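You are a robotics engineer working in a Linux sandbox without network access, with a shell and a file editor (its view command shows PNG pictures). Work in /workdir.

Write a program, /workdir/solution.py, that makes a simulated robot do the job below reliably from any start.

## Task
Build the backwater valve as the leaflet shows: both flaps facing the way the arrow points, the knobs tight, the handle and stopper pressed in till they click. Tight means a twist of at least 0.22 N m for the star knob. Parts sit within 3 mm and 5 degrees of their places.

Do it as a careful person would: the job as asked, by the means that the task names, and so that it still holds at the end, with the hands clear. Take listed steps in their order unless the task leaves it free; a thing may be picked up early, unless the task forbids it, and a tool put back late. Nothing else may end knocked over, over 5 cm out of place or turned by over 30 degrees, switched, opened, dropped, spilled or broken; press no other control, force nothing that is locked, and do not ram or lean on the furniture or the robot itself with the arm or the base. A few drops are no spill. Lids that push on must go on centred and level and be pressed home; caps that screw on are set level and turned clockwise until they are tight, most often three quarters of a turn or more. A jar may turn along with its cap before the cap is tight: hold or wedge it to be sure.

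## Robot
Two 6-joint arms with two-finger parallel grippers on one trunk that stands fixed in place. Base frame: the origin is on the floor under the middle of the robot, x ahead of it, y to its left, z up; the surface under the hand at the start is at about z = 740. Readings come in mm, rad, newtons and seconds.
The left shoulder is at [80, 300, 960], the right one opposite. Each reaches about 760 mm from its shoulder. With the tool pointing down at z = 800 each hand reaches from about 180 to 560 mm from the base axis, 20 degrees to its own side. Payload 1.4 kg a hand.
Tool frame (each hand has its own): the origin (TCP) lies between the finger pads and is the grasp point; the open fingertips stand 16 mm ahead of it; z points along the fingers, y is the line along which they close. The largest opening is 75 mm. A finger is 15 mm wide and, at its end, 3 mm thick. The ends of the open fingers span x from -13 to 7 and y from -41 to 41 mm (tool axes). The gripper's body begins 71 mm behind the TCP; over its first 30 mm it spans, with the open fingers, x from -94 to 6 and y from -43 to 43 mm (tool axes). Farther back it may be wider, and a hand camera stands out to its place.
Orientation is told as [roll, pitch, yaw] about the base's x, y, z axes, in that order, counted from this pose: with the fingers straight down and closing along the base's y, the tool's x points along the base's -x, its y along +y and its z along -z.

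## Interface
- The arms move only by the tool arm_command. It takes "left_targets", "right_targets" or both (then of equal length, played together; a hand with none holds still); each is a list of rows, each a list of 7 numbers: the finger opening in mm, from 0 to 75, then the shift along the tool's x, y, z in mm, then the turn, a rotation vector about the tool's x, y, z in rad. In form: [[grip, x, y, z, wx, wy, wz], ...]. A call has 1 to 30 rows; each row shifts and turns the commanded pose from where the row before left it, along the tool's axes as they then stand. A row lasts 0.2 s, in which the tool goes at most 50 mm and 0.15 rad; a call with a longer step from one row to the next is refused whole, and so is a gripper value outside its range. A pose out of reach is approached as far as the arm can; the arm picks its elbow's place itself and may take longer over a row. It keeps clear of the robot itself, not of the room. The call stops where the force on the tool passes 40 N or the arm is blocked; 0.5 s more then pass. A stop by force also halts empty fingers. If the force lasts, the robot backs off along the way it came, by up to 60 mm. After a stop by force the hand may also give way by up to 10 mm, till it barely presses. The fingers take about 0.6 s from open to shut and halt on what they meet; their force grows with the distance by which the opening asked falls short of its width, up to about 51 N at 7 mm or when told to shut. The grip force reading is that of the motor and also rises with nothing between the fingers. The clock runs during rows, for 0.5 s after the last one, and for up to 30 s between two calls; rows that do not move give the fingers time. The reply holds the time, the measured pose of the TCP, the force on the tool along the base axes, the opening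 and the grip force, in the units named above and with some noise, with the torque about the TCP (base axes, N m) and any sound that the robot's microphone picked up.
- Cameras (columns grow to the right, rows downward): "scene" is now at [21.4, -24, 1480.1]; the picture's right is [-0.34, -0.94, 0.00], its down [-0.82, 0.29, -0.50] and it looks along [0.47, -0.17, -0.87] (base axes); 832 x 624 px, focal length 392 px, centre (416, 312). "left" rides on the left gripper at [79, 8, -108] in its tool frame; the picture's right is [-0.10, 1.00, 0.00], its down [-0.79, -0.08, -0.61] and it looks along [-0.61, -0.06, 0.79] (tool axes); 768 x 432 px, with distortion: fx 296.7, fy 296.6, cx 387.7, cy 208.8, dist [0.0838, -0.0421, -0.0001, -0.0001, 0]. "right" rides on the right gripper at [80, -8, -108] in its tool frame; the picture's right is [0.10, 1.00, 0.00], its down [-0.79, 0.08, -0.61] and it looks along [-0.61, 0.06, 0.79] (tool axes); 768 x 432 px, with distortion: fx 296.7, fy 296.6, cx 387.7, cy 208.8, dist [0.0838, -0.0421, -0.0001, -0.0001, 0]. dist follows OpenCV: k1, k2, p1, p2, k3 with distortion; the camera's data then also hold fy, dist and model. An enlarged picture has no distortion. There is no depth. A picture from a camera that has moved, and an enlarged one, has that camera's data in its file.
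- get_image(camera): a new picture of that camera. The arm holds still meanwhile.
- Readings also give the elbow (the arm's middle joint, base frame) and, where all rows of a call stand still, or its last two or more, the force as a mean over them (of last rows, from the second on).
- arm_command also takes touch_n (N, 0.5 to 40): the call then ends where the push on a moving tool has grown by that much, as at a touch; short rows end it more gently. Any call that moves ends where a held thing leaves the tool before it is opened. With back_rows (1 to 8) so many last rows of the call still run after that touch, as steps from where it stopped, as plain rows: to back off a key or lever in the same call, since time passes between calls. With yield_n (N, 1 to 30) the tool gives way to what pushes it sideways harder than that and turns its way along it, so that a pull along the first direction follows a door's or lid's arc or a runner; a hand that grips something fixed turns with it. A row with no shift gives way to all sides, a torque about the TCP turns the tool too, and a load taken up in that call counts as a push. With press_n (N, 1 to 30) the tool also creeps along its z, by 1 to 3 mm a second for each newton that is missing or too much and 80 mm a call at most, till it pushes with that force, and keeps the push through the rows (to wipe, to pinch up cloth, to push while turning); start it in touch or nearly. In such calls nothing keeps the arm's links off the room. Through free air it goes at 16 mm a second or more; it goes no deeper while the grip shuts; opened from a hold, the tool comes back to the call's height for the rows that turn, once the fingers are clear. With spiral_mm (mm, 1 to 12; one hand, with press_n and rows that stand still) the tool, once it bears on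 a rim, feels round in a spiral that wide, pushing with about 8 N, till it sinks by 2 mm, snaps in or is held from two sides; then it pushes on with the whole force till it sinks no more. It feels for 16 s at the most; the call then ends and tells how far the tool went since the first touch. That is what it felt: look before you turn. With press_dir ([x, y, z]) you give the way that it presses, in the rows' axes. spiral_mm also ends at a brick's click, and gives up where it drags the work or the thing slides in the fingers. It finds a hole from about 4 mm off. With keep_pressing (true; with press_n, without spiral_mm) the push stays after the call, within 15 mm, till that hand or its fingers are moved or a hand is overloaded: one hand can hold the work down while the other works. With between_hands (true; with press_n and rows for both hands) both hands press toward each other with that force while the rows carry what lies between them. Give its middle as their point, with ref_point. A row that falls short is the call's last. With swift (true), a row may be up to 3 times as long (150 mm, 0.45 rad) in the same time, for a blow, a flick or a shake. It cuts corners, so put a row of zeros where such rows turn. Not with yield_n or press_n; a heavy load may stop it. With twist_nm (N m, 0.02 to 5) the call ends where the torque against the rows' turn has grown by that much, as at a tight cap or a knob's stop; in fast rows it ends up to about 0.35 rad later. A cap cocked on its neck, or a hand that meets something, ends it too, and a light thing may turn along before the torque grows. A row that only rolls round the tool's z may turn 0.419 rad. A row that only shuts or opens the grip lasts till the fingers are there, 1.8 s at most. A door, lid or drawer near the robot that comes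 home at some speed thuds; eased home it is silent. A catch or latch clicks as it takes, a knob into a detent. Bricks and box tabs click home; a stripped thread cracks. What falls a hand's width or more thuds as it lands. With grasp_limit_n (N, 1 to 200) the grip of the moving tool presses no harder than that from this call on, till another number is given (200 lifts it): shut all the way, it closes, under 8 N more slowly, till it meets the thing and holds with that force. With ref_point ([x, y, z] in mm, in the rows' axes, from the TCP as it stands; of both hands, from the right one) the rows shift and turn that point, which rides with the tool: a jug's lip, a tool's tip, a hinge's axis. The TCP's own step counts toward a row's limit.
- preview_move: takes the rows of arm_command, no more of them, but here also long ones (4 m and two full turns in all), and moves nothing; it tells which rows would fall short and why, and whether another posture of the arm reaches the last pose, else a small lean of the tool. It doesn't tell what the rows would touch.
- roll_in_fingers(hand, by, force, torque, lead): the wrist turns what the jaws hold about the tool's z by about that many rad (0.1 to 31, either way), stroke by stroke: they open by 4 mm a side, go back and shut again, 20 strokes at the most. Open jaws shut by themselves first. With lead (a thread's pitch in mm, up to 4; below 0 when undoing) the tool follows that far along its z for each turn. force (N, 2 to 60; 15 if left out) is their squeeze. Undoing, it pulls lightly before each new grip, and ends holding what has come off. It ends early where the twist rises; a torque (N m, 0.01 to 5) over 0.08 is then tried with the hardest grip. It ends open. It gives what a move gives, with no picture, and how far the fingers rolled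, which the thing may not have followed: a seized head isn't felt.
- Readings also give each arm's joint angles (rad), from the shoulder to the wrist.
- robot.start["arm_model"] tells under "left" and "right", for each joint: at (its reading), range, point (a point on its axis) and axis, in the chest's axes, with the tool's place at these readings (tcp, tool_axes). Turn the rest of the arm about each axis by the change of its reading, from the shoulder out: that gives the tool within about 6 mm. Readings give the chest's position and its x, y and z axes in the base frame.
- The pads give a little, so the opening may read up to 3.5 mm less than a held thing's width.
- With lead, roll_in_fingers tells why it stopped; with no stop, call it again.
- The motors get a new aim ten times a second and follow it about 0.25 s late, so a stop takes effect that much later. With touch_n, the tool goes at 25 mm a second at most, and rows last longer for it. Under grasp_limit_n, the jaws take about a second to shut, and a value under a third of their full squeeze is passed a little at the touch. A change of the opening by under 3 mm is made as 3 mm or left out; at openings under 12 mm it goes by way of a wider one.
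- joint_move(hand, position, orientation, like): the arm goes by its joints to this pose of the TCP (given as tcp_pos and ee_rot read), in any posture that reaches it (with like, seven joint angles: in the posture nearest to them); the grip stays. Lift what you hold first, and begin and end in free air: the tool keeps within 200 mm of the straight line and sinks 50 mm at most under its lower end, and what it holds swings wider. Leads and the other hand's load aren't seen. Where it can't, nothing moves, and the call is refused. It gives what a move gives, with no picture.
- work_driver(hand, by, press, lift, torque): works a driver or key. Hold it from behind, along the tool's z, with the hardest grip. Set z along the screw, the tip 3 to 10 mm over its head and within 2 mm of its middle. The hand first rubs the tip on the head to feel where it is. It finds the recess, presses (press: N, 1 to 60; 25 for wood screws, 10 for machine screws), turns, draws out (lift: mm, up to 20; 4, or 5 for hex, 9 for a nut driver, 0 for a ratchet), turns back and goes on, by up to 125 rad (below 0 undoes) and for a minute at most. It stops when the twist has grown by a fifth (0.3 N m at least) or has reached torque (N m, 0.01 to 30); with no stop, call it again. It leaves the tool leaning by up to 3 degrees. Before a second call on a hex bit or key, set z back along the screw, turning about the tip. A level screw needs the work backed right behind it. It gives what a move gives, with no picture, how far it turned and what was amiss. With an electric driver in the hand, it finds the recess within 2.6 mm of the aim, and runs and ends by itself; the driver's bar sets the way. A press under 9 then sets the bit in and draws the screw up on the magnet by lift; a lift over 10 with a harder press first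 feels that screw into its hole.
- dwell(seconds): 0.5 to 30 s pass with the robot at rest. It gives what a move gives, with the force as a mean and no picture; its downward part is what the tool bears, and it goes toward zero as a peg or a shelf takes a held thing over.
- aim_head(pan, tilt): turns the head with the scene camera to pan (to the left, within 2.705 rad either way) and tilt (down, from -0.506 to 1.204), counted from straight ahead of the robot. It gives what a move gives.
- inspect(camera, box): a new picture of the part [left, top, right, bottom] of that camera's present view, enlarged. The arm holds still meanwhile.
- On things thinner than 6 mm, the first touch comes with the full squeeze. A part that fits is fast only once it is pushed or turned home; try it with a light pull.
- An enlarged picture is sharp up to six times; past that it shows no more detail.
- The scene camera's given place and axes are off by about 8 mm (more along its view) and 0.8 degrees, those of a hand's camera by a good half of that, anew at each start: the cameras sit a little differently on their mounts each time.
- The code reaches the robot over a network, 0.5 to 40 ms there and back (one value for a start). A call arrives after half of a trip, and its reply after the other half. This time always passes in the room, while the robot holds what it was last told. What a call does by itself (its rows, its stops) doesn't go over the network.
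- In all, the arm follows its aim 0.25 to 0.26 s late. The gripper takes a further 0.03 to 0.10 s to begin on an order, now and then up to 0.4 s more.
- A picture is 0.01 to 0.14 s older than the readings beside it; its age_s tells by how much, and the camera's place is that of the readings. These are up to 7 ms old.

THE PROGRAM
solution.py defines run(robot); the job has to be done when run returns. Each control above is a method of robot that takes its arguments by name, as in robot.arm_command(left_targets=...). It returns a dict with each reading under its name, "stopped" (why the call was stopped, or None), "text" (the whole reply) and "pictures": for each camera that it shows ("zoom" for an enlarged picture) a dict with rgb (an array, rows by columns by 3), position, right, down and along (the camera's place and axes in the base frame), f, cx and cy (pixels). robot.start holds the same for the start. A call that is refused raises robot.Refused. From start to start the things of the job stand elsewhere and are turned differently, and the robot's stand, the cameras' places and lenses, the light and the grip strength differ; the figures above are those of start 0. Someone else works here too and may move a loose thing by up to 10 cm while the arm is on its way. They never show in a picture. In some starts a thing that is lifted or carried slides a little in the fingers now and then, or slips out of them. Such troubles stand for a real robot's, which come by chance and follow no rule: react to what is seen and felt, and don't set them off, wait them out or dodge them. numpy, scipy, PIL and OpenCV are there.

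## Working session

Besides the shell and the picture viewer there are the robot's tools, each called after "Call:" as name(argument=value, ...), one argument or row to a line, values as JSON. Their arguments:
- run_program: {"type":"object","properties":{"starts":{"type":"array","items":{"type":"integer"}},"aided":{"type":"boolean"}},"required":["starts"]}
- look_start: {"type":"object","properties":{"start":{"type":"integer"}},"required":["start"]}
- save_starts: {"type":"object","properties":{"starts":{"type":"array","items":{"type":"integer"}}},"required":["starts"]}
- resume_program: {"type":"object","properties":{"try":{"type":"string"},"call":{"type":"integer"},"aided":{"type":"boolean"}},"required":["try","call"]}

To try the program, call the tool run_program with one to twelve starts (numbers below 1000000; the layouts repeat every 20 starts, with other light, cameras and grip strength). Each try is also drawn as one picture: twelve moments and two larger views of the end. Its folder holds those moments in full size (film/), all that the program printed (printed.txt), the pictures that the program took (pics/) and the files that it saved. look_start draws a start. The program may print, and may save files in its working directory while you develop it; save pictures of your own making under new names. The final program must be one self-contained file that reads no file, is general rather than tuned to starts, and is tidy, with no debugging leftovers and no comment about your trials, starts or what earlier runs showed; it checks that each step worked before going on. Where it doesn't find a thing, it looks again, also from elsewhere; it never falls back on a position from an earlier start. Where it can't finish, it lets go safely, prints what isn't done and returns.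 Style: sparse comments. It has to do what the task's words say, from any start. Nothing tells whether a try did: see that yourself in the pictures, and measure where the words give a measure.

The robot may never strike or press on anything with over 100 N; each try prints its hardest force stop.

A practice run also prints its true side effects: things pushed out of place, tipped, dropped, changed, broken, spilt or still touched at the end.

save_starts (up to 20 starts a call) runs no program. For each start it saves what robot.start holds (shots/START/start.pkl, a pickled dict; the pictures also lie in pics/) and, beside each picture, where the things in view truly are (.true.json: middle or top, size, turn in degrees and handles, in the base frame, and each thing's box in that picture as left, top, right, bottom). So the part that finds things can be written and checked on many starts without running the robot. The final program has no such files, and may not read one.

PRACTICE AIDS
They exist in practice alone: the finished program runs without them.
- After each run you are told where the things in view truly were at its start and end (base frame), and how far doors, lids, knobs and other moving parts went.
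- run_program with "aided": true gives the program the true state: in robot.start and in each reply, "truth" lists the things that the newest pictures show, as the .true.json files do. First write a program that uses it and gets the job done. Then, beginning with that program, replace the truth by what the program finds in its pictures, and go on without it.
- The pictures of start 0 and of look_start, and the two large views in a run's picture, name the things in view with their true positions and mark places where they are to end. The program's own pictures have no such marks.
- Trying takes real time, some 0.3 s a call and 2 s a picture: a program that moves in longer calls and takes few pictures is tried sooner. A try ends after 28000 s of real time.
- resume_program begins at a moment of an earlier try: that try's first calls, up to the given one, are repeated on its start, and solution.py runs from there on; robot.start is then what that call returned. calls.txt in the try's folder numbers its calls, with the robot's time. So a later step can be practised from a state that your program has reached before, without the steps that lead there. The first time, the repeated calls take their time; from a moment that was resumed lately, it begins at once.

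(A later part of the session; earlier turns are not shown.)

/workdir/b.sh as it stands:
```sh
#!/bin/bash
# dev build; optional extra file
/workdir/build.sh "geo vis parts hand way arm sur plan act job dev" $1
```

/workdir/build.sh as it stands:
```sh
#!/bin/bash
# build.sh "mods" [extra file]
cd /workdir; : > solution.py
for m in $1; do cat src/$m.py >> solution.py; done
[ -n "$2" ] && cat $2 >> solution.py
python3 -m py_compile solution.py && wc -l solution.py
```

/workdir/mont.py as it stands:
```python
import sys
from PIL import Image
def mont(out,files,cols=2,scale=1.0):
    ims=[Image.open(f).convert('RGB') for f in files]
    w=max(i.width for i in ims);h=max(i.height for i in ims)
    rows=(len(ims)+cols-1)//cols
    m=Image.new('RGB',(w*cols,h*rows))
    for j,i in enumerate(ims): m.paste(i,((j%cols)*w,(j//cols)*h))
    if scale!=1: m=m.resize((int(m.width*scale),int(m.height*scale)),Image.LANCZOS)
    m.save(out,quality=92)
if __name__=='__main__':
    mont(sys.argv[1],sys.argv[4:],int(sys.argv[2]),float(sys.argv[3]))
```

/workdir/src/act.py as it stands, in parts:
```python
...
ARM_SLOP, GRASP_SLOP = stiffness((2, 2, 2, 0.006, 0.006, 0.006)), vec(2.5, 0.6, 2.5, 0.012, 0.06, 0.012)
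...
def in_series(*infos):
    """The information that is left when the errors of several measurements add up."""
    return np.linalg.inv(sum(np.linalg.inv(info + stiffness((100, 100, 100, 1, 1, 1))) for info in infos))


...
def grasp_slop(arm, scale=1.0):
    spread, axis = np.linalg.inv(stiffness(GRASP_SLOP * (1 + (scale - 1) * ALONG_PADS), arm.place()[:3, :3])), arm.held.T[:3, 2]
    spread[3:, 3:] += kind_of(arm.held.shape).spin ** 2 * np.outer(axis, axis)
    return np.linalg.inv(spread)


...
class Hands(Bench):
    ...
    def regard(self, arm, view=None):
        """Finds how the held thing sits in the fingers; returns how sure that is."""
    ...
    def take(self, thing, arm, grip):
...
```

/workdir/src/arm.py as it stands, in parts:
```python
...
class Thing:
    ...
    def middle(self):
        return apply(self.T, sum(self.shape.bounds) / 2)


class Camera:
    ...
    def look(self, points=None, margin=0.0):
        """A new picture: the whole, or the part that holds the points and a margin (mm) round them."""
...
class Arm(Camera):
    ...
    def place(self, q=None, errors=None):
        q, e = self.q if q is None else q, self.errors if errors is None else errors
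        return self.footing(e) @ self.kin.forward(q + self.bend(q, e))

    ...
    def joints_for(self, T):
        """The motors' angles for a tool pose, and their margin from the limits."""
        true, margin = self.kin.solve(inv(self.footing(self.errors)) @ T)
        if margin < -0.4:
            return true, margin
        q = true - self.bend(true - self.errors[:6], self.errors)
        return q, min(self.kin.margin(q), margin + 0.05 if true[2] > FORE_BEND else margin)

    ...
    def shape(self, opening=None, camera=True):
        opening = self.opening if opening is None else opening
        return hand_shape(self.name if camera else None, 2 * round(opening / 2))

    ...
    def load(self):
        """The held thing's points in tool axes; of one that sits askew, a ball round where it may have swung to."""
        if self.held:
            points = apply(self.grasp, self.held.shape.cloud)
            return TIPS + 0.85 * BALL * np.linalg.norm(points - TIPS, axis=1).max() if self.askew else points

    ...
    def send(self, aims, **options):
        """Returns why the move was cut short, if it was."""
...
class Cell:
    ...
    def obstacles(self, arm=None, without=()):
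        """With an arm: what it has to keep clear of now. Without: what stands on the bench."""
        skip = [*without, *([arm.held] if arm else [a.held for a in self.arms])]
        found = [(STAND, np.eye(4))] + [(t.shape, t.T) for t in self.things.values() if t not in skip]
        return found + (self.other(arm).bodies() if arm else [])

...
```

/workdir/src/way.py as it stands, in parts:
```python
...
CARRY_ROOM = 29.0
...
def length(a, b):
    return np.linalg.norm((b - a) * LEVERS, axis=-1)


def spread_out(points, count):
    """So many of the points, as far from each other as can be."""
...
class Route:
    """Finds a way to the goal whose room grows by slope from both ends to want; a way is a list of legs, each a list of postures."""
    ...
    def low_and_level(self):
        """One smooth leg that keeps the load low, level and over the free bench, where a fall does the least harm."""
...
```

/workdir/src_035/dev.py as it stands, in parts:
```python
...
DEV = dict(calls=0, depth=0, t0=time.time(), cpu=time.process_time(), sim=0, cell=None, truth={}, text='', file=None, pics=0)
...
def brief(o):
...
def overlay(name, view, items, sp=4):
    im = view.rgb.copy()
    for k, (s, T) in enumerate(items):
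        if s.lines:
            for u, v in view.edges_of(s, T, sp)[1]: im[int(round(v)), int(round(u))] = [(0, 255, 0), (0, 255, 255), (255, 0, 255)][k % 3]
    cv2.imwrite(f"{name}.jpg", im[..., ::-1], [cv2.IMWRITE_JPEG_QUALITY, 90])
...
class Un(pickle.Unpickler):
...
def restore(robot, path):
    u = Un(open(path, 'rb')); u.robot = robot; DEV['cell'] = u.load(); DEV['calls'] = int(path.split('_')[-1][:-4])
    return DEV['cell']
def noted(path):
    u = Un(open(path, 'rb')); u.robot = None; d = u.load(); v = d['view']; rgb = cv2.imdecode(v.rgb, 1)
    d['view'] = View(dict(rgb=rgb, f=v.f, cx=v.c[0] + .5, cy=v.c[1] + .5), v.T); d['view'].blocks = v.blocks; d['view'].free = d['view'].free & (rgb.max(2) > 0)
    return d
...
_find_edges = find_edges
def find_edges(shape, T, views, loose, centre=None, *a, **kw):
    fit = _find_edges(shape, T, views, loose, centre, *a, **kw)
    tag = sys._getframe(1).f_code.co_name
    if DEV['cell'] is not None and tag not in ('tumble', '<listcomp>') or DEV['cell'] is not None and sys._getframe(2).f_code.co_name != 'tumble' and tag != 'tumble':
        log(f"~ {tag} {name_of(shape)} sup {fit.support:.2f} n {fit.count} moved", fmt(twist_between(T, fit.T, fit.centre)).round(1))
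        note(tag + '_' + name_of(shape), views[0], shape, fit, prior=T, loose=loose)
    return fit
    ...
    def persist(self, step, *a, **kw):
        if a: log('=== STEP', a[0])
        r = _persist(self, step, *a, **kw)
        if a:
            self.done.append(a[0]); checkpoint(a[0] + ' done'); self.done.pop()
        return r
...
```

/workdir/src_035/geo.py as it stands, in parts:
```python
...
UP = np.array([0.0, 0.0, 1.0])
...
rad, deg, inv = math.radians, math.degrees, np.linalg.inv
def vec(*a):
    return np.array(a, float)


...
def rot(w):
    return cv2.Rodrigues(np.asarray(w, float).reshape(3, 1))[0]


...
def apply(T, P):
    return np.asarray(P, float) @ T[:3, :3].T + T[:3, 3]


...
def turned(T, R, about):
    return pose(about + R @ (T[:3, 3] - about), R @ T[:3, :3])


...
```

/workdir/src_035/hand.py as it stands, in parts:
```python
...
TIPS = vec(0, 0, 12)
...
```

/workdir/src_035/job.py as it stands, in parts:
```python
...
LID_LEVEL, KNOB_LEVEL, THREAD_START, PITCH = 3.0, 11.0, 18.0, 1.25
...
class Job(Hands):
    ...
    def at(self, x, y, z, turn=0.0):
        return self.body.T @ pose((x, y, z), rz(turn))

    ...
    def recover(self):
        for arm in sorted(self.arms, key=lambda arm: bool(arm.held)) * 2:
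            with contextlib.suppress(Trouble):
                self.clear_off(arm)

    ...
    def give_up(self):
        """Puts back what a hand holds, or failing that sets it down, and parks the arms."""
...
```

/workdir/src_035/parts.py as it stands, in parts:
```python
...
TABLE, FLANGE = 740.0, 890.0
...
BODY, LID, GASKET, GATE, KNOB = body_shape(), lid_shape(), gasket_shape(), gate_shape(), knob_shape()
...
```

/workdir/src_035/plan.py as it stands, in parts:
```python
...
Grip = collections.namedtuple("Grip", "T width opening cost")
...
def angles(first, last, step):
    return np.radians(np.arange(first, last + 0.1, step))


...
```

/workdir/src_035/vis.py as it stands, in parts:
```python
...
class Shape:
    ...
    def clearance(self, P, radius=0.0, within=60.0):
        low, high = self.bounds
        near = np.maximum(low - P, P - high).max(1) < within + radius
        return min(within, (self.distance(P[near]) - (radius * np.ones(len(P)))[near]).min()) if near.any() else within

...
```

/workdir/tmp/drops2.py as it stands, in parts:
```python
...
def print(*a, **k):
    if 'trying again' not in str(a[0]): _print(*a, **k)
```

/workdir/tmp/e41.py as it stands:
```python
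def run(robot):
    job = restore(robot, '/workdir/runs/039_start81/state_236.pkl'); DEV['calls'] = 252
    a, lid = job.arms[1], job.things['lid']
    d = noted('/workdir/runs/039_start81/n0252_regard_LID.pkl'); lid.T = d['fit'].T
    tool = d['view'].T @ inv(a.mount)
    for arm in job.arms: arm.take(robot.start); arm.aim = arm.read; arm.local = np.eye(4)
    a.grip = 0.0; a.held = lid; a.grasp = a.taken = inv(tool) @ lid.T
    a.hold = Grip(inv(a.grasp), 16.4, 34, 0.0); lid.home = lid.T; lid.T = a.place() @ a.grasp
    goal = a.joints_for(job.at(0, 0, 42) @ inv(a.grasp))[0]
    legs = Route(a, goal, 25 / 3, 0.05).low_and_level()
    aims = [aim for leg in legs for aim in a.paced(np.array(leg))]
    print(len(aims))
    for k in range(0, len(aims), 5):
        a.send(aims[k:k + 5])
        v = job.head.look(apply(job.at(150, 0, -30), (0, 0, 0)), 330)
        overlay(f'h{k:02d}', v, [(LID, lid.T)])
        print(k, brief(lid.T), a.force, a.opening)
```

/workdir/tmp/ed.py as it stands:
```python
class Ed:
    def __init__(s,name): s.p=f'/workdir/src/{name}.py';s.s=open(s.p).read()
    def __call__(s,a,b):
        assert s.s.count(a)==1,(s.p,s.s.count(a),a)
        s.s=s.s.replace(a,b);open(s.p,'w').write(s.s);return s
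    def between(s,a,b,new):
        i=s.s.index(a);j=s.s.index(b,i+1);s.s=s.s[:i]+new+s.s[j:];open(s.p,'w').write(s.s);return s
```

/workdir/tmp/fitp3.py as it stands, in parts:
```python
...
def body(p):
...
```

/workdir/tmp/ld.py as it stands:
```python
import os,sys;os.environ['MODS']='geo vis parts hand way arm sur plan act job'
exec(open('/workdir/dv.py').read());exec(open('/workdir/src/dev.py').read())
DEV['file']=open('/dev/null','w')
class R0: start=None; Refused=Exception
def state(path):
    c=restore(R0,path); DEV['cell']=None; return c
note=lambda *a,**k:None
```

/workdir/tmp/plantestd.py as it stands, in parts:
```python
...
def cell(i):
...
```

Call:
resume_program(
  try="039_start81",
  call=253,
)

```text
start 81: the program ran to its end; ended at 471 s after 2 calls; force stops 0; side effects: bw lid is still touched; picture: runs/041_start81/film.png
truly, at the start (base frame, mm): steel flap gate middle [682.0, 186.0, 815.0], turned 166.0 degrees; black flap gate middle [749.0, 169.0, 815.0], turned 166.0 degrees; lid gasket middle [492.0, 208.0, 757.0], turned -87.0 degrees; backwater valve lid middle [588.0, -475.0, 758.0], turned -177.0 degrees; star knob middle [379.0, -66.0, 753.0], turned -54.0 degrees; star knob middle [345.0, -141.0, 753.0], turned 150.0 degrees; star knob middle [410.0, -425.0, 753.0], turned -139.0 degrees; star knob middle [440.0, -189.0, 753.0], turned 155.0 degrees; locking handle middle [450.0, -280.0, 769.0], turned -72.0 degrees; test stopper middle [406.0, -558.0, 756.0], turned 105.0 degrees; gasket rest middle [492.0, 208.0, 748.0], turned -87.0 degrees; lever block middle [415.0, -340.0, 757.0], turned -90.0 degrees; gate rack middle [720.0, 176.0, 762.0], turned -14.0 degrees
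truly, at the end (base frame, mm): steel flap gate middle [570.0, -48.0, 823.0], turned -90.0 degrees; black flap gate middle [570.0, -118.0, 823.0], turned -90.0 degrees; lid gasket middle [570.0, -90.0, 891.0], turned -90.0 degrees; backwater valve lid middle [617.0, -107.0, 957.0], turned -92.0 degrees; star knob middle [379.0, -66.0, 753.0], turned -54.0 degrees; star knob middle [345.0, -141.0, 753.0], turned 150.0 degrees; star knob middle [440.0, -189.0, 753.0], turned 155.0 degrees; locking handle middle [450.0, -280.0, 769.0], turned -72.0 degrees; lever block middle [415.0, -340.0, 757.0], turned -90.0 degrees; gate rack middle [713.0, 178.0, 762.0], turned -15.0 degrees; gasket rest middle [492.0, 208.0, 748.0], turned -88.0 degrees
time_s: 470.8
left_tcp_pos: [155.6, 542.3, 1084.6]
left_ee_rot: [0.002, -0.546, 1.199]
left_contact_force: [-0.2, 0.6, 0.5]
left_ft_torque: [-0.02, -0.03, 0.0]
left_opening: 38.0
left_finger_force: 0.0
left_joint angles: [-1.192, -0.3, 0.0, 1.702, 1.196, 1.576, 0.007]
left_elbow: [38.9, 245.9, 1211.9]
right_tcp_pos: [583.7, -101.2, 955.0]
right_ee_rot: [-0.22, -0.904, 0.164]
right_contact_force: [2.7, -2.3, -1.7]
right_ft_torque: [-0.23, -0.39, 0.37]
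right_opening: 15.7
right_finger_force: 49.7
right_joint angles: [0.48, 0.597, 0.0, 1.367, 0.347, 2.033, 0.216]
right_elbow: [209.1, -222.1, 1178.0]
right joints allow a turn about the tool's z of: [1.745, -2.269]
chest position: [0.2, -0.1, 959.9]
chest axes: [[1.0, 0.0, -0.0001], [0.0, 1.0, 0.0], [0.0001, 0.0, 1.0]]
head pan, tilt: [-0.059, 0.96]
<8.5,9.7,72.8 y-89 t125>
```

```bash
cd /workdir && R=runs/041_start81; python3 mont.py tmp/m.png 2 0.9 $R/h.jpg $R/r.jpg
```

```text
(no output)
```

View /workdir/tmp/m.png

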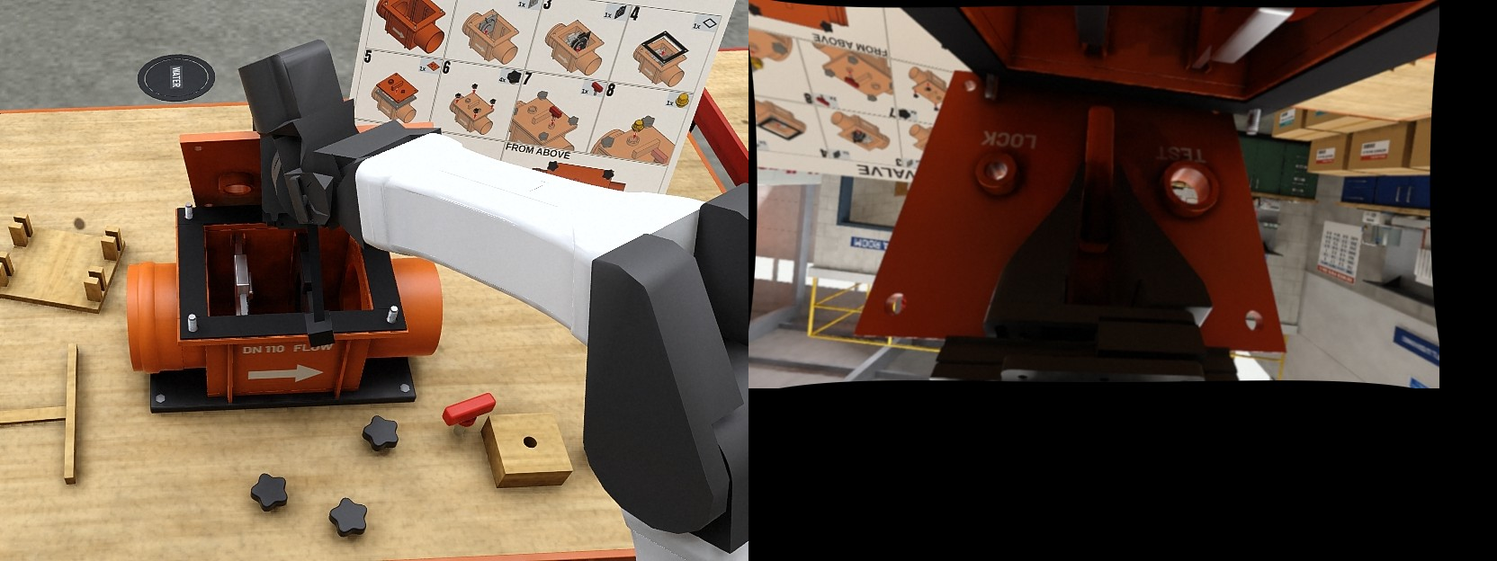

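```bash
cd /workdir && cat > tmp/q2.py <<'EOF'
exec(open('/workdir/tmp/ld.py').read())
job=state('/workdir/runs/039_start81/state_236.pkl')
a=job.arms[1]; lid=job.things['lid']
d=noted('/workdir/runs/039_start81/n0252_regard_LID.pkl')
tool=d['view'].T@inv(a.mount); a.held=lid; a.grasp=inv(tool)@d['fit'].T
for n in ('0257','0260'):
    d=noted(f'/workdir/runs/039_start81/n{n}_check_swing_LID.pkl'); view=d['view']; tool=view.T@inv(a.mount)
    a.q=a.joints_for(tool)[0]; lid.T=tool@a.grasp; centre=apply(tool,TIPS)
    for an in list(range(-135,-70,15))+list(range(75,140,15)):
        T=turned(tool@a.grasp,rot(rad(an)*tool[:3,1]),centre)
        f=_find_edges(LID,T,[view],in_series(grasp_slop(a,2),ARM_SLOP),centre,spacing=4)
        print(an,'%.2f'%f.support,f.count,brief(inv(job.body.T)@f.T), apply(f.T,sum(LID.bounds)/2).round(0))
        if an in(105,-105): overlay(f'tmp/sw{an}',view,[(LID,f.T)])
EOF
python3 tmp/q2.py
```

```text
-135 0.39 420 <6.9,54.8,75.9 y-2 t125> [ 609. -106.  956.]
-120 0.67 378 <5.8,62.4,75.5 y-1 t117> [ 615. -105.  957.]
-105 0.67 378 <5.8,62.4,75.5 y-1 t117> [ 615. -105.  957.]
-90 0.54 379 <6.0,61.2,74.9 y-1 t115> [ 614. -105.  957.]
-75 0.32 405 <7.2,45.2,59.5 y-2 t72> [ 597. -106.  955.]
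75 0.27 154 <2.8,1.0,59.9 y-0 t76> [ 586. -102.  954.]
90 0.32 139 <4.6,1.8,70.5 y-1 t98> [ 588. -104.  958.]
105 0.32 139 <4.6,1.8,70.5 y-1 t98> [ 588. -104.  958.]
120 0.28 129 <2.2,-7.1,81.3 y-1 t112> [ 577. -101.  965.]
135 0.19 124 <3.5,12.7,77.6 y-1 t133> [ 594. -103.  956.]
-135 0.42 406 <6.0,57.9,75.2 y-1 t123> [ 611. -105.  955.]
-120 0.68 378 <5.2,62.4,75.5 y-1 t117> [ 615. -105.  957.]
-105 0.67 378 <5.2,62.4,75.5 y-1 t117> [ 615. -105.  957.]
-90 0.65 378 <5.2,62.4,75.5 y-1 t117> [ 615. -105.  957.]
-75 0.32 408 <6.8,45.3,59.6 y-2 t73> [ 597. -105.  955.]
75 0.25 140 <1.9,-2.2,64.7 y-1 t78> [ 583. -101.  958.]
90 0.32 140 <4.2,2.1,72.6 y-1 t98> [ 588. -103.  960.]
105 0.30 138 <3.5,1.3,72.7 y-1 t99> [ 587. -103.  960.]
120 0.30 129 <1.8,-6.4,82.4 y-1 t113> [ 578. -101.  966.]
135 0.15 117 <4.7,11.9,78.0 y-1 t130> [ 594. -104.  957.]
```

```bash
cd /workdir && cat > /tmp/p.py <<'EOF'
exec(open('/workdir/tmp/ed.py').read())
e=Ed('act')
e("angles(-75, 75, 15)]\n        fits = [find_edges(thing.shape, T, [view], in_series(grasp_slop(arm, 2)","angles(-120, 120, 15)]\n        fits = [find_edges(thing.shape, T, [view], in_series(grasp_slop(arm, 2)")
e("""                middle = vec(*points.mean(0)[:2], TABLE + 90)
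                yield 3 * self.hazard(middle) + abs(math.dist(middle[:2], arm.kin.base[:2]) - 380) / 100 - min(room, 60) / 30, T""",
"""                under = np.r_[[points.mean(0)], points] * (1, 1, 0) + (TABLE + 90) * UP
                far, hazard = math.dist(under[0, :2], arm.kin.base[:2]), self.hazard(under)
                yield 3 * (hazard[0] + hazard.mean()) + abs(far - 380) / 100 - min(room, 60) / 30, T""")
e=Ed('way')
e("""        self.obstacles, self.rng, self.load = arm.cell.obstacles(arm), arm.cell.rng, arm.load()
""","""        self.obstacles, self.rng, self.load = arm.cell.obstacles(arm), arm.cell.rng, arm.load()
        if arm.held and arm.held.shape in (LID, GASKET):
            self.load = np.r_[self.load, self.load - DROOP * arm.place()[2, :3]]
""")
e("CARRY_ROOM = 29.0\n","CARRY_ROOM, DROOP = 29.0, 16.0  # mm; the rim of a wide load hangs that much lower than the soft arm is told to hold it\n")
EOF
python3 /tmp/p.py; python3 tmp/q1.py; sed -i 's/for k in range(0, len(aims), 5):/for k in range(0, len(aims), 30):/; s/aims\[k:k + 5\]/aims[k:k + 30]/' tmp/e41.py; ./b.sh tmp/e41.py
```

```text
goal q [0.49 0.58 1.38 0.38 0.39 0.25]
[ 389.   28. -120.] -88 [-0.02 -0.02  1.  ] room 26 [-0.11  1.4   0.43  1.13  0.93  1.24]
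[ 391.   21. -105.] -87 [-0.01  0.    1.  ] room 25 [-0.12  1.36  0.44  1.17  0.92  1.22]
[394.   8. -91.] -87 [0.01 0.04 1.  ] room 31 [-0.13  1.29  0.53  1.18  0.9   1.2 ]
[394.  -4. -81.] -86 [0.02 0.08 1.  ] room 44 [-0.14  1.22  0.62  1.18  0.89  1.17]
[391. -14. -77.] -85 [0.04 0.11 0.99] room 48 [-0.14  1.15  0.72  1.15  0.87  1.15]
[385. -23. -78.] -84 [0.05 0.12 0.99] room 48 [-0.13  1.1   0.83  1.11  0.86  1.14]
[379. -29. -80.] -83 [0.06 0.13 0.99] room 44 [-0.12  1.05  0.93  1.05  0.85  1.13]
[372. -34. -81.] -82 [0.06 0.12 0.99] room 42 [-0.12  0.99  1.03  0.99  0.84  1.12]
[365. -36. -75.] -80 [0.06 0.11 0.99] room 37 [-0.1   0.94  1.12  0.92  0.84  1.09]
[356. -35. -60.] -77 [0.05 0.09 0.99] room 29 [-0.08  0.87  1.19  0.87  0.83  1.04]
[343. -29. -35.] -72 [0.03 0.09 1.  ] room 40 [-0.06  0.79  1.24  0.82  0.83  0.95]
[321. -21.  -5.] -65 [-0.01  0.08  1.  ] room 26 [-0.01  0.72  1.27  0.77  0.81  0.83]
[287. -10.  25.] -56 [-0.04  0.07  1.  ] room 36 [0.06 0.65 1.29 0.72 0.78 0.7 ]
[237.   2.  48.] -44 [-0.06  0.05  1.  ] room 36 [0.14 0.59 1.3  0.66 0.73 0.56]
[171.  11.  60.] -31 [-0.06  0.03  1.  ] room 34 [0.25 0.57 1.31 0.6  0.64 0.44]
[90. 13. 62.] -16 [-0.04  0.01  1.  ] room 41 [0.36 0.56 1.32 0.52 0.52 0.34]
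[ 0. -0. 58.] 0 [ 0. -0.  1.] room 40 [0.49 0.57 1.33 0.44 0.39 0.25]

[-2.93 -2.64 26.44] [-2.98  6.81 19.05]
3110 solution.py
```

Call:
resume_program(
  try="039_start81",
  call=252,
)

```text
start 81: the program ran to its end; ended at 473 s after 4 calls; force stops 0; side effects: bw lid is still touched; picture: runs/042_start81/film.png
truly, at the start (base frame, mm): steel flap gate middle [682.0, 186.0, 815.0], turned 166.0 degrees; black flap gate middle [749.0, 169.0, 815.0], turned 166.0 degrees; lid gasket middle [492.0, 208.0, 757.0], turned -87.0 degrees; backwater valve lid middle [588.0, -475.0, 758.0], turned -177.0 degrees; star knob middle [379.0, -66.0, 753.0], turned -54.0 degrees; star knob middle [345.0, -141.0, 753.0], turned 150.0 degrees; star knob middle [410.0, -425.0, 753.0], turned -139.0 degrees; star knob middle [440.0, -189.0, 753.0], turned 155.0 degrees; locking handle middle [450.0, -280.0, 769.0], turned -72.0 degrees; test stopper middle [406.0, -558.0, 756.0], turned 105.0 degrees; gasket rest middle [492.0, 208.0, 748.0], turned -87.0 degrees; lever block middle [415.0, -340.0, 757.0], turned -90.0 degrees; gate rack middle [720.0, 176.0, 762.0], turned -14.0 degrees
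truly, at the end (base frame, mm): steel flap gate middle [570.0, -48.0, 823.0], turned -90.0 degrees; black flap gate middle [570.0, -118.0, 823.0], turned -90.0 degrees; lid gasket middle [569.0, -89.0, 891.0], turned -90.0 degrees; backwater valve lid middle [617.0, -99.0, 955.0], turned -91.0 degrees; star knob middle [379.0, -66.0, 753.0], turned -54.0 degrees; star knob middle [345.0, -141.0, 753.0], turned 150.0 degrees; star knob middle [440.0, -189.0, 753.0], turned 155.0 degrees; locking handle middle [450.0, -280.0, 769.0], turned -72.0 degrees; lever block middle [415.0, -340.0, 757.0], turned -90.0 degrees; gate rack middle [713.0, 178.0, 762.0], turned -15.0 degrees; gasket rest middle [492.0, 208.0, 748.0], turned -88.0 degrees
36
0 <71.8,16.8,61.1 y-14 t5> [ 3.5 -3.5 -1.1] 15.9
30 <5.5,12.6,45.9 y-1 t4> [ 3.6 -0.9 -0.8] 15.7
```

```bash
cd /workdir && R=runs/042_start81; ls $R/film $R; python3 mont.py tmp/m.png 2 0.9 $R/h00.jpg $R/h30.jpg; cat $R/calls.txt | tail -6
```

```text
runs/042_start81:
calls.txt
film
film.png
h00.jpg
h30.jpg
log.txt
pics
printed.txt
solution.py

runs/042_start81/film:
00_463s.png
01_463s.png
02_463s.png
03_463s.png
04_463s.png
05_463s.png
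06_473s.png
07_473s.png
08_473s.png
09_473s.png
10_473s.png
11_473s.png
251 462.8 s arm_command
252 462.9 s get_image
253 470.9 s arm_command
254 471.0 s inspect
255 472.7 s arm_command
256 472.7 s inspect
```

View /workdir/tmp/m.png

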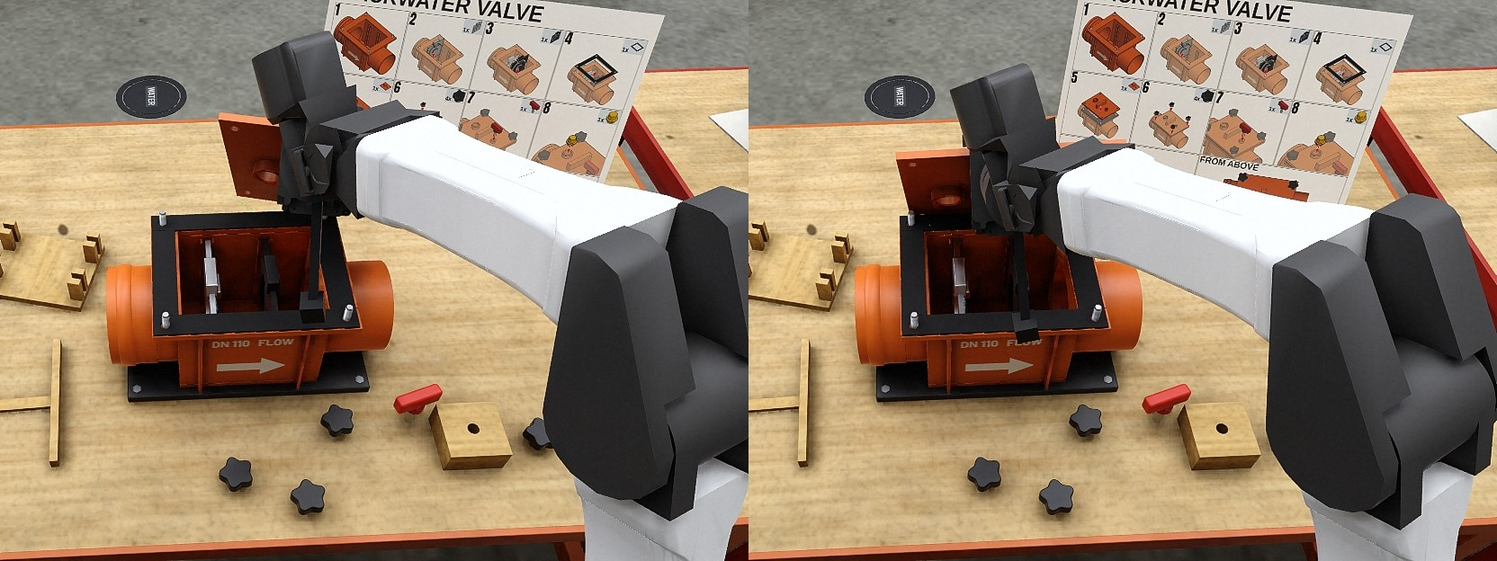

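```bash
cd /workdir && python3 - <<'EOF'
s=open('tmp/e41.py').read()
s=s[:s.index('    for k in range(0, len(aims), 30)')]+'''    cuts = [0, 14, 17, 20, 23, 26, 29]
    for k, n in zip(cuts, cuts[1:]):
        a.send(aims[k:n])
        v = job.head.look(apply(job.at(200, 0, -30), (0, 0, 0)), 300)
        overlay(f'h{n:02d}', v, [(LID, lid.T)])
        print(n, brief(lid.T), a.force, a.opening, DEV['sim'])
'''
open('tmp/e43.py','w').write(s)
EOF
./b.sh tmp/e43.py
```

```text
3111 solution.py
```

Call:
resume_program(
  try="039_start81",
  call=252,
)

```text
start 81: the program ran to its end; ended at 474 s after 12 calls; force stops 0; side effects: bw lid is still touched; picture: runs/043_start81/film.png
truly, at the start (base frame, mm): steel flap gate middle [682.0, 186.0, 815.0], turned 166.0 degrees; black flap gate middle [749.0, 169.0, 815.0], turned 166.0 degrees; lid gasket middle [492.0, 208.0, 757.0], turned -87.0 degrees; backwater valve lid middle [588.0, -475.0, 758.0], turned -177.0 degrees; star knob middle [379.0, -66.0, 753.0], turned -54.0 degrees; star knob middle [345.0, -141.0, 753.0], turned 150.0 degrees; star knob middle [410.0, -425.0, 753.0], turned -139.0 degrees; star knob middle [440.0, -189.0, 753.0], turned 155.0 degrees; locking handle middle [450.0, -280.0, 769.0], turned -72.0 degrees; test stopper middle [406.0, -558.0, 756.0], turned 105.0 degrees; gasket rest middle [492.0, 208.0, 748.0], turned -87.0 degrees; lever block middle [415.0, -340.0, 757.0], turned -90.0 degrees; gate rack middle [720.0, 176.0, 762.0], turned -14.0 degrees
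truly, at the end (base frame, mm): steel flap gate middle [570.0, -48.0, 823.0], turned -90.0 degrees; black flap gate middle [570.0, -118.0, 823.0], turned -90.0 degrees; lid gasket middle [570.0, -90.0, 891.0], turned -90.0 degrees; backwater valve lid middle [573.0, -170.0, 953.0], turned -104.0 degrees; star knob middle [379.0, -66.0, 753.0], turned -54.0 degrees; star knob middle [345.0, -141.0, 753.0], turned 150.0 degrees; star knob middle [410.0, -425.0, 753.0], turned -139.0 degrees; star knob middle [440.0, -189.0, 753.0], turned 155.0 degrees; locking handle middle [450.0, -280.0, 769.0], turned -72.0 degrees; lever block middle [415.0, -340.0, 757.0], turned -90.0 degrees; backwater valve leaflet middle [877.0, -422.0, 873.0], turned -107.0 degrees; gate rack middle [713.0, 178.0, 762.0], turned -15.0 degrees; gasket rest middle [492.0, 208.0, 748.0], turned -88.0 degrees
36
14 <342.6,-33.1,-44.0 y-75 t6> [ 0.  -0.7 -4.8] 15.9 467.7
17 <309.0,-24.9,2.4 y-63 t6> [-1.8 -0.4 -4.4] 15.9 468.9
20 <260.8,-13.2,31.5 y-51 t6> [-3.2 -1.6 -3.4] 15.9 470.1
23 <205.9,-1.5,44.0 y-39 t5> [-1.   0.4 -3.2] 15.9 471.2
26 <144.6,3.8,48.6 y-27 t5> [-2.1 -0.4 -3.4] 15.9 472.4
29 <81.0,3.5,47.0 y-15 t4> [ 0.6  0.1 -2.3] 15.9 473.6
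```

```bash
cd /workdir && R=runs/043_start81; python3 mont.py tmp/m.png 3 0.62 $R/h*.jpg
```

```text
(no output)
```

View /workdir/tmp/m.png

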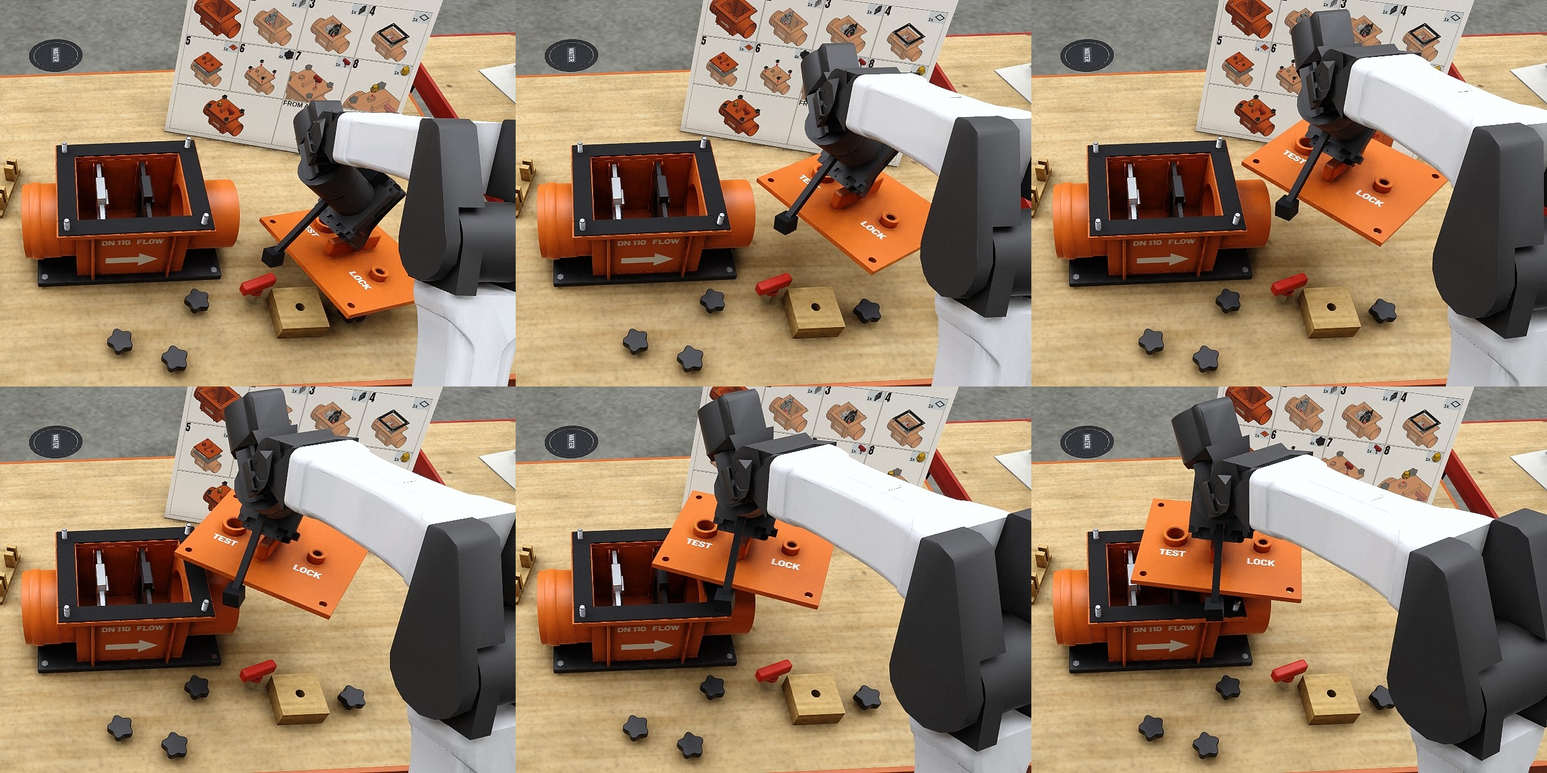

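```bash
cd /workdir && sed -i 's/cuts = \[0, 14, 17, 20, 23, 26, 29\]/cuts = [0, 20, 29]/' tmp/e43.py && ./b.sh tmp/e43.py
```

```text
3111 solution.py
```

Call:
resume_program(
  try="039_start81",
  call=252,
)

```text
start 81: the program ran to its end; ended at 471 s after 4 calls; force stops 0; side effects: bw lid is still touched; picture: runs/044_start81/film.png
truly, at the start (base frame, mm): steel flap gate middle [682.0, 186.0, 815.0], turned 166.0 degrees; black flap gate middle [749.0, 169.0, 815.0], turned 166.0 degrees; lid gasket middle [492.0, 208.0, 757.0], turned -87.0 degrees; backwater valve lid middle [588.0, -475.0, 758.0], turned -177.0 degrees; star knob middle [379.0, -66.0, 753.0], turned -54.0 degrees; star knob middle [345.0, -141.0, 753.0], turned 150.0 degrees; star knob middle [410.0, -425.0, 753.0], turned -139.0 degrees; star knob middle [440.0, -189.0, 753.0], turned 155.0 degrees; locking handle middle [450.0, -280.0, 769.0], turned -72.0 degrees; test stopper middle [406.0, -558.0, 756.0], turned 105.0 degrees; gasket rest middle [492.0, 208.0, 748.0], turned -87.0 degrees; lever block middle [415.0, -340.0, 757.0], turned -90.0 degrees; gate rack middle [720.0, 176.0, 762.0], turned -14.0 degrees
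truly, at the end (base frame, mm): steel flap gate middle [570.0, -48.0, 823.0], turned -90.0 degrees; black flap gate middle [570.0, -118.0, 823.0], turned -90.0 degrees; lid gasket middle [570.0, -90.0, 891.0], turned -90.0 degrees; backwater valve lid middle [613.0, -203.0, 965.0], turned -124.0 degrees; star knob middle [379.0, -66.0, 753.0], turned -54.0 degrees; star knob middle [345.0, -141.0, 753.0], turned 150.0 degrees; star knob middle [410.0, -425.0, 753.0], turned -139.0 degrees; star knob middle [440.0, -189.0, 753.0], turned 155.0 degrees; locking handle middle [450.0, -280.0, 769.0], turned -72.0 degrees; lever block middle [415.0, -340.0, 757.0], turned -90.0 degrees; backwater valve leaflet middle [877.0, -422.0, 873.0], turned -107.0 degrees; gate rack middle [713.0, 178.0, 762.0], turned -15.0 degrees
36
20 <275.7,-15.3,34.3 y-53 t8> [-0.2 -4.6 -8. ] 15.9 468.8
29 <96.3,16.3,58.2 y-19 t5> [ 2.4 -3.8 -2.7] 16.6 471.2
```

```bash
cd /workdir && R=runs/044_start81; python3 mont.py tmp/m.png 2 0.7 $R/h*.jpg
```

```text
(no output)
```

View /workdir/tmp/m.png

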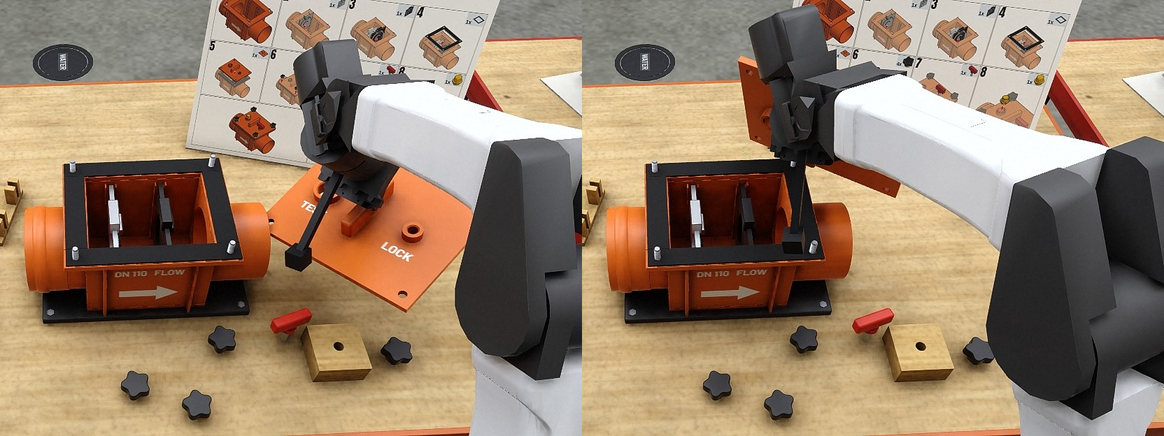

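```bash
cd /workdir && cat > tmp/q1.py <<'EOF'
exec(open('/workdir/tmp/ld.py').read())
job=state('/workdir/runs/039_start81/state_236.pkl')
a=job.arms[1]; lid=job.things['lid']
d=noted('/workdir/runs/039_start81/n0252_regard_LID.pkl')
tool=d['view'].T@inv(a.mount); lid.T=d['fit'].T
a.q=a.joints_for(tool)[0]; a.opening=15.9; a.held=lid; a.grasp=inv(tool)@lid.T; a.hold=Grip(inv(a.grasp),16.4,34,0)
goal=a.joints_for(job.at(0,0,42)@inv(a.grasp))[0]
print(len(LID.cloud), BODY.bounds)
body=[(BODY,job.body.T)]
for DROOP in (0,16):
  job.rng=np.random.default_rng(0)
  for k in range(3):
    t=time.time(); legs=Route(a,goal,25/3,0.05).low_and_level(); t=time.time()-t
    L=legs[0]; fine=np.concatenate([np.linspace(p,q,5,endpoint=False) for p,q in zip(L,L[1:])])
    r=[BODY.clearance(apply(inv(job.body.T)@a.place(q),a.load())) for q in fine]
    k=np.argmin(r[:-25]); T=inv(job.body.T)@a.place(fine[k])@a.grasp
    print(DROOP,'min room %.0f'%r[k],T[:3,3].round(0),'step',length(L[k//5],L[k//5+1]).round(0),'t %.1f'%t)
EOF
python3 tmp/q1.py; grep -n "BODY" -A14 src/parts.py | sed -n 1,45p
```

```text
390 (array([-165.,  -92., -150.]), array([165. ,  92. ,  18.5]))
0 min room 18 [268.  -9.  16.] step 34.0 t 1.4
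0 min room 16 [268.  -2.  19.] step 33.0 t 1.1
0 min room 18 [268.   0.  21.] step 32.0 t 1.1
16 min room 27 [318. -21.  -4.] step 29.0 t 1.1
16 min room 22 [317. -22.  -5.] step 29.0 t 1.1
16 min room 22 [313. -24.  -1.] step 32.0 t 1.1
118:BODY, LID, GASKET, GATE, KNOB = body_shape(), lid_shape(), gasket_shape(), gate_shape(), knob_shape()
119-HANDLE, STOPPER, RACK, LEAFLET = handle_shape(), stopper_shape(), rack_shape(), leaflet_shape()
120-BLOCK = Shape().box(-35, 35, -35, 35, 0, 34).ring(0, 0, 7, 34)
121-REST = Shape().box(-65, -55, -88, 88, 0, 16, False).box(55, 65, -88, 88, 0, 16, False).box(-55, 55, -10, 10, 0, 16, False)
122-
123-# A rest is a way of lying on the bench, with the turn after which it looks the same; marks tell like ends apart.
124-Sort = collections.namedtuple("Sort", "shape colour area support rests marks", defaults=[None])
125-
126-
127-def rest(shape, period, R=np.eye(3), level=TABLE):
128-    middle, lowest = R @ sum(shape.bounds) / 2, (np.concatenate(shape.corners) @ R[2]).min()
129-    return pose((-middle[0], -middle[1], level - lowest), R), rad(period)
130-
131-
132-def tipped(shape, *tilts):
--
138:BODY_SORT = Sort(BODY, "orange", 60000, 0.55, [(pose((0, 0, FLANGE)), 2 * math.pi)], flow_marks())
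139-GATES, KNOBS = ["steel gate", "black gate"], [f"knob {k + 1}" for k in range(4)]
140-SORTS = {
141-    "leaflet": Sort(LEAFLET, "white", 90000, 0.45, [rest(LEAFLET, 140)]),
142-    "lid": Sort(LID, "orange", 36000, 0.55, [rest(LID, 360), rest(LID, 360, rx(math.pi))], lid_marks()),
143-    "gasket": Sort(GASKET, "dark", 17000, 0.55, [rest(GASKET, 180, level=TABLE + 16), rest(GASKET, 180)]),
144-    **dict.fromkeys(GATES, GATE_SORT),
145-    **dict.fromkeys(KNOBS, KNOB_SORT),
146-    "handle": Sort(HANDLE, "red", 1200, 0.52, [rest(HANDLE, 360, rx(rad(98))), rest(HANDLE, 180), rest(HANDLE, 180, rx(math.pi))]),
147-    "stopper": Sort(STOPPER, "yellow", 1000, 0.55, [rest(STOPPER, 0), rest(STOPPER, 0, rx(math.pi))] + tipped(STOPPER, 63, 106)),
148-    "block": Sort(BLOCK, "other", 500, 0.62, [rest(BLOCK, 90)]),
149-}
```

```bash
cd /workdir && cat > /tmp/p.py <<'EOF'
exec(open('/workdir/tmp/ed.py').read())
e=Ed('arm')
e("""        stride, swing = (22, 0.07) if self.held else (38, 0.115)
""","""        stride, swing = (38, 0.115) if not self.held else (14, 0.045) if self.held.shape is LID else (22, 0.07)
""")
EOF
python3 /tmp/p.py; sed -i 's/cuts = \[0, 20, 29\]/cuts = [0, 30, 60]/' tmp/e43.py && ./b.sh tmp/e43.py
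```

```text
3111 solution.py
```

Call:
resume_program(
  try="039_start81",
  call=252,
)

```text
start 81: the program ran to its end; ended at 476 s after 4 calls; force stops 0; side effects: bw lid is still touched; picture: runs/045_start81/film.png
truly, at the start (base frame, mm): steel flap gate middle [682.0, 186.0, 815.0], turned 166.0 degrees; black flap gate middle [749.0, 169.0, 815.0], turned 166.0 degrees; lid gasket middle [492.0, 208.0, 757.0], turned -87.0 degrees; backwater valve lid middle [588.0, -475.0, 758.0], turned -177.0 degrees; star knob middle [379.0, -66.0, 753.0], turned -54.0 degrees; star knob middle [345.0, -141.0, 753.0], turned 150.0 degrees; star knob middle [410.0, -425.0, 753.0], turned -139.0 degrees; star knob middle [440.0, -189.0, 753.0], turned 155.0 degrees; locking handle middle [450.0, -280.0, 769.0], turned -72.0 degrees; test stopper middle [406.0, -558.0, 756.0], turned 105.0 degrees; gasket rest middle [492.0, 208.0, 748.0], turned -87.0 degrees; lever block middle [415.0, -340.0, 757.0], turned -90.0 degrees; gate rack middle [720.0, 176.0, 762.0], turned -14.0 degrees
truly, at the end (base frame, mm): lid gasket middle [570.0, -90.0, 891.0], turned -90.0 degrees; backwater valve lid middle [564.0, -93.0, 934.0], turned -90.0 degrees; star knob middle [379.0, -66.0, 753.0], turned -54.0 degrees; star knob middle [345.0, -141.0, 753.0], turned 150.0 degrees; star knob middle [440.0, -189.0, 753.0], turned 155.0 degrees; locking handle middle [450.0, -280.0, 769.0], turned -72.0 degrees; lever block middle [415.0, -340.0, 757.0], turned -90.0 degrees; gate rack middle [713.0, 178.0, 762.0], turned -15.0 degrees; gasket rest middle [492.0, 208.0, 748.0], turned -88.0 degrees
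53
30 <256.9,-10.9,34.0 y-50 t6> [-2.8 -1.3 -4.2] 15.9 471.0
60 <2.1,-5.0,30.2 y-0 t3> [-0.5 -0.2 -2.5] 15.9 476.2
```

```bash
cd /workdir && cat > /tmp/p.py <<'EOF'
exec(open('/workdir/tmp/ed.py').read())
e=Ed('way')
e("""        if arm.held and arm.held.shape in (LID, GASKET):
""","""        self.wide = bool(arm.held) and arm.held.shape in (LID, GASKET)
        if self.wide:
""")
e("spread_out(self.load, 30), spread_out(arm.shape().cloud, 44)]","spread_out(self.load, 30 + 30 * self.wide), spread_out(arm.shape().cloud, 44)]")
e("np.minimum(need, CARRY_ROOM) - room","np.minimum(need, CARRY_ROOM + 8 * self.wide) - room")
EOF
python3 /tmp/p.py; python3 tmp/q1.py
cat > tmp/e44.py <<'EOF'
def run(robot):
    job = restore(robot, '/workdir/runs/039_start81/state_236.pkl'); DEV['calls'] = 255
    a, lid = job.arms[1], job.things['lid']
    d = noted('/workdir/runs/039_start81/n0252_regard_LID.pkl'); lid.T = d['fit'].T
    tool = d['view'].T @ inv(a.mount)
    for arm in job.arms: arm.take(robot.start); arm.aim = arm.read; arm.local = np.eye(4)
    a.grip = 0.0; a.held = lid; a.grasp = a.taken = inv(tool) @ lid.T
    a.hold = Grip(inv(a.grasp), 16.4, 34, 0.0); lid.home = lid.T; lid.T = a.place() @ a.grasp
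    job.before = job.head.look()
    try: job.regard(a)
    except Trouble as why: print(why)
    job.recover()
    try:
        job.persist(job.fit_cover, 'lid', LID_LEVEL, LID_LEVEL, (0,), tries=6)
        print('lid on')
    except Trouble as why: print('Stopped', why); job.give_up()
EOF
./b.sh tmp/e44.py
```

```text
390 (array([-165.,  -92., -150.]), array([165. ,  92. ,  18.5]))
0 min room 25 [316. -20. -11.] step 31.0 t 1.6
0 min room 25 [312. -19.  -6.] step 36.0 t 1.3
0 min room 24 [305. -13.  -2.] step 30.0 t 1.2
16 min room 33 [317. -21.   2.] step 31.0 t 1.2
16 min room 32 [280.  -8.  38.] step 36.0 t 1.2
16 min room 28 [322. -22.   3.] step 32.0 t 1.2
3110 solution.py
```

Call:
resume_program(
  try="039_start81",
  call=255,
)

```text
start 81: the program ran to its end; ended at 625 s after 67 calls; force stops 0; side effects: none; picture: runs/046_start81/film.png
truly, at the start (base frame, mm): steel flap gate middle [682.0, 186.0, 815.0], turned 166.0 degrees; black flap gate middle [749.0, 169.0, 815.0], turned 166.0 degrees; lid gasket middle [492.0, 208.0, 757.0], turned -87.0 degrees; backwater valve lid middle [588.0, -475.0, 758.0], turned -177.0 degrees; star knob middle [379.0, -66.0, 753.0], turned -54.0 degrees; star knob middle [345.0, -141.0, 753.0], turned 150.0 degrees; star knob middle [410.0, -425.0, 753.0], turned -139.0 degrees; star knob middle [440.0, -189.0, 753.0], turned 155.0 degrees; locking handle middle [450.0, -280.0, 769.0], turned -72.0 degrees; test stopper middle [406.0, -558.0, 756.0], turned 105.0 degrees; gasket rest middle [492.0, 208.0, 748.0], turned -87.0 degrees; lever block middle [415.0, -340.0, 757.0], turned -90.0 degrees; gate rack middle [720.0, 176.0, 762.0], turned -14.0 degrees
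truly, at the end (base frame, mm): lid gasket middle [569.0, -90.0, 891.0], turned -90.0 degrees; backwater valve lid middle [571.0, -90.0, 911.0], turned -90.0 degrees; star knob middle [379.0, -66.0, 753.0], turned -54.0 degrees; star knob middle [345.0, -141.0, 753.0], turned 150.0 degrees; star knob middle [410.0, -425.0, 753.0], turned -139.0 degrees; star knob middle [440.0, -189.0, 753.0], turned 155.0 degrees; locking handle middle [450.0, -280.0, 769.0], turned -72.0 degrees; test stopper middle [406.0, -558.0, 756.0], turned 105.0 degrees
the lid has swung in the fingers
lid on
```

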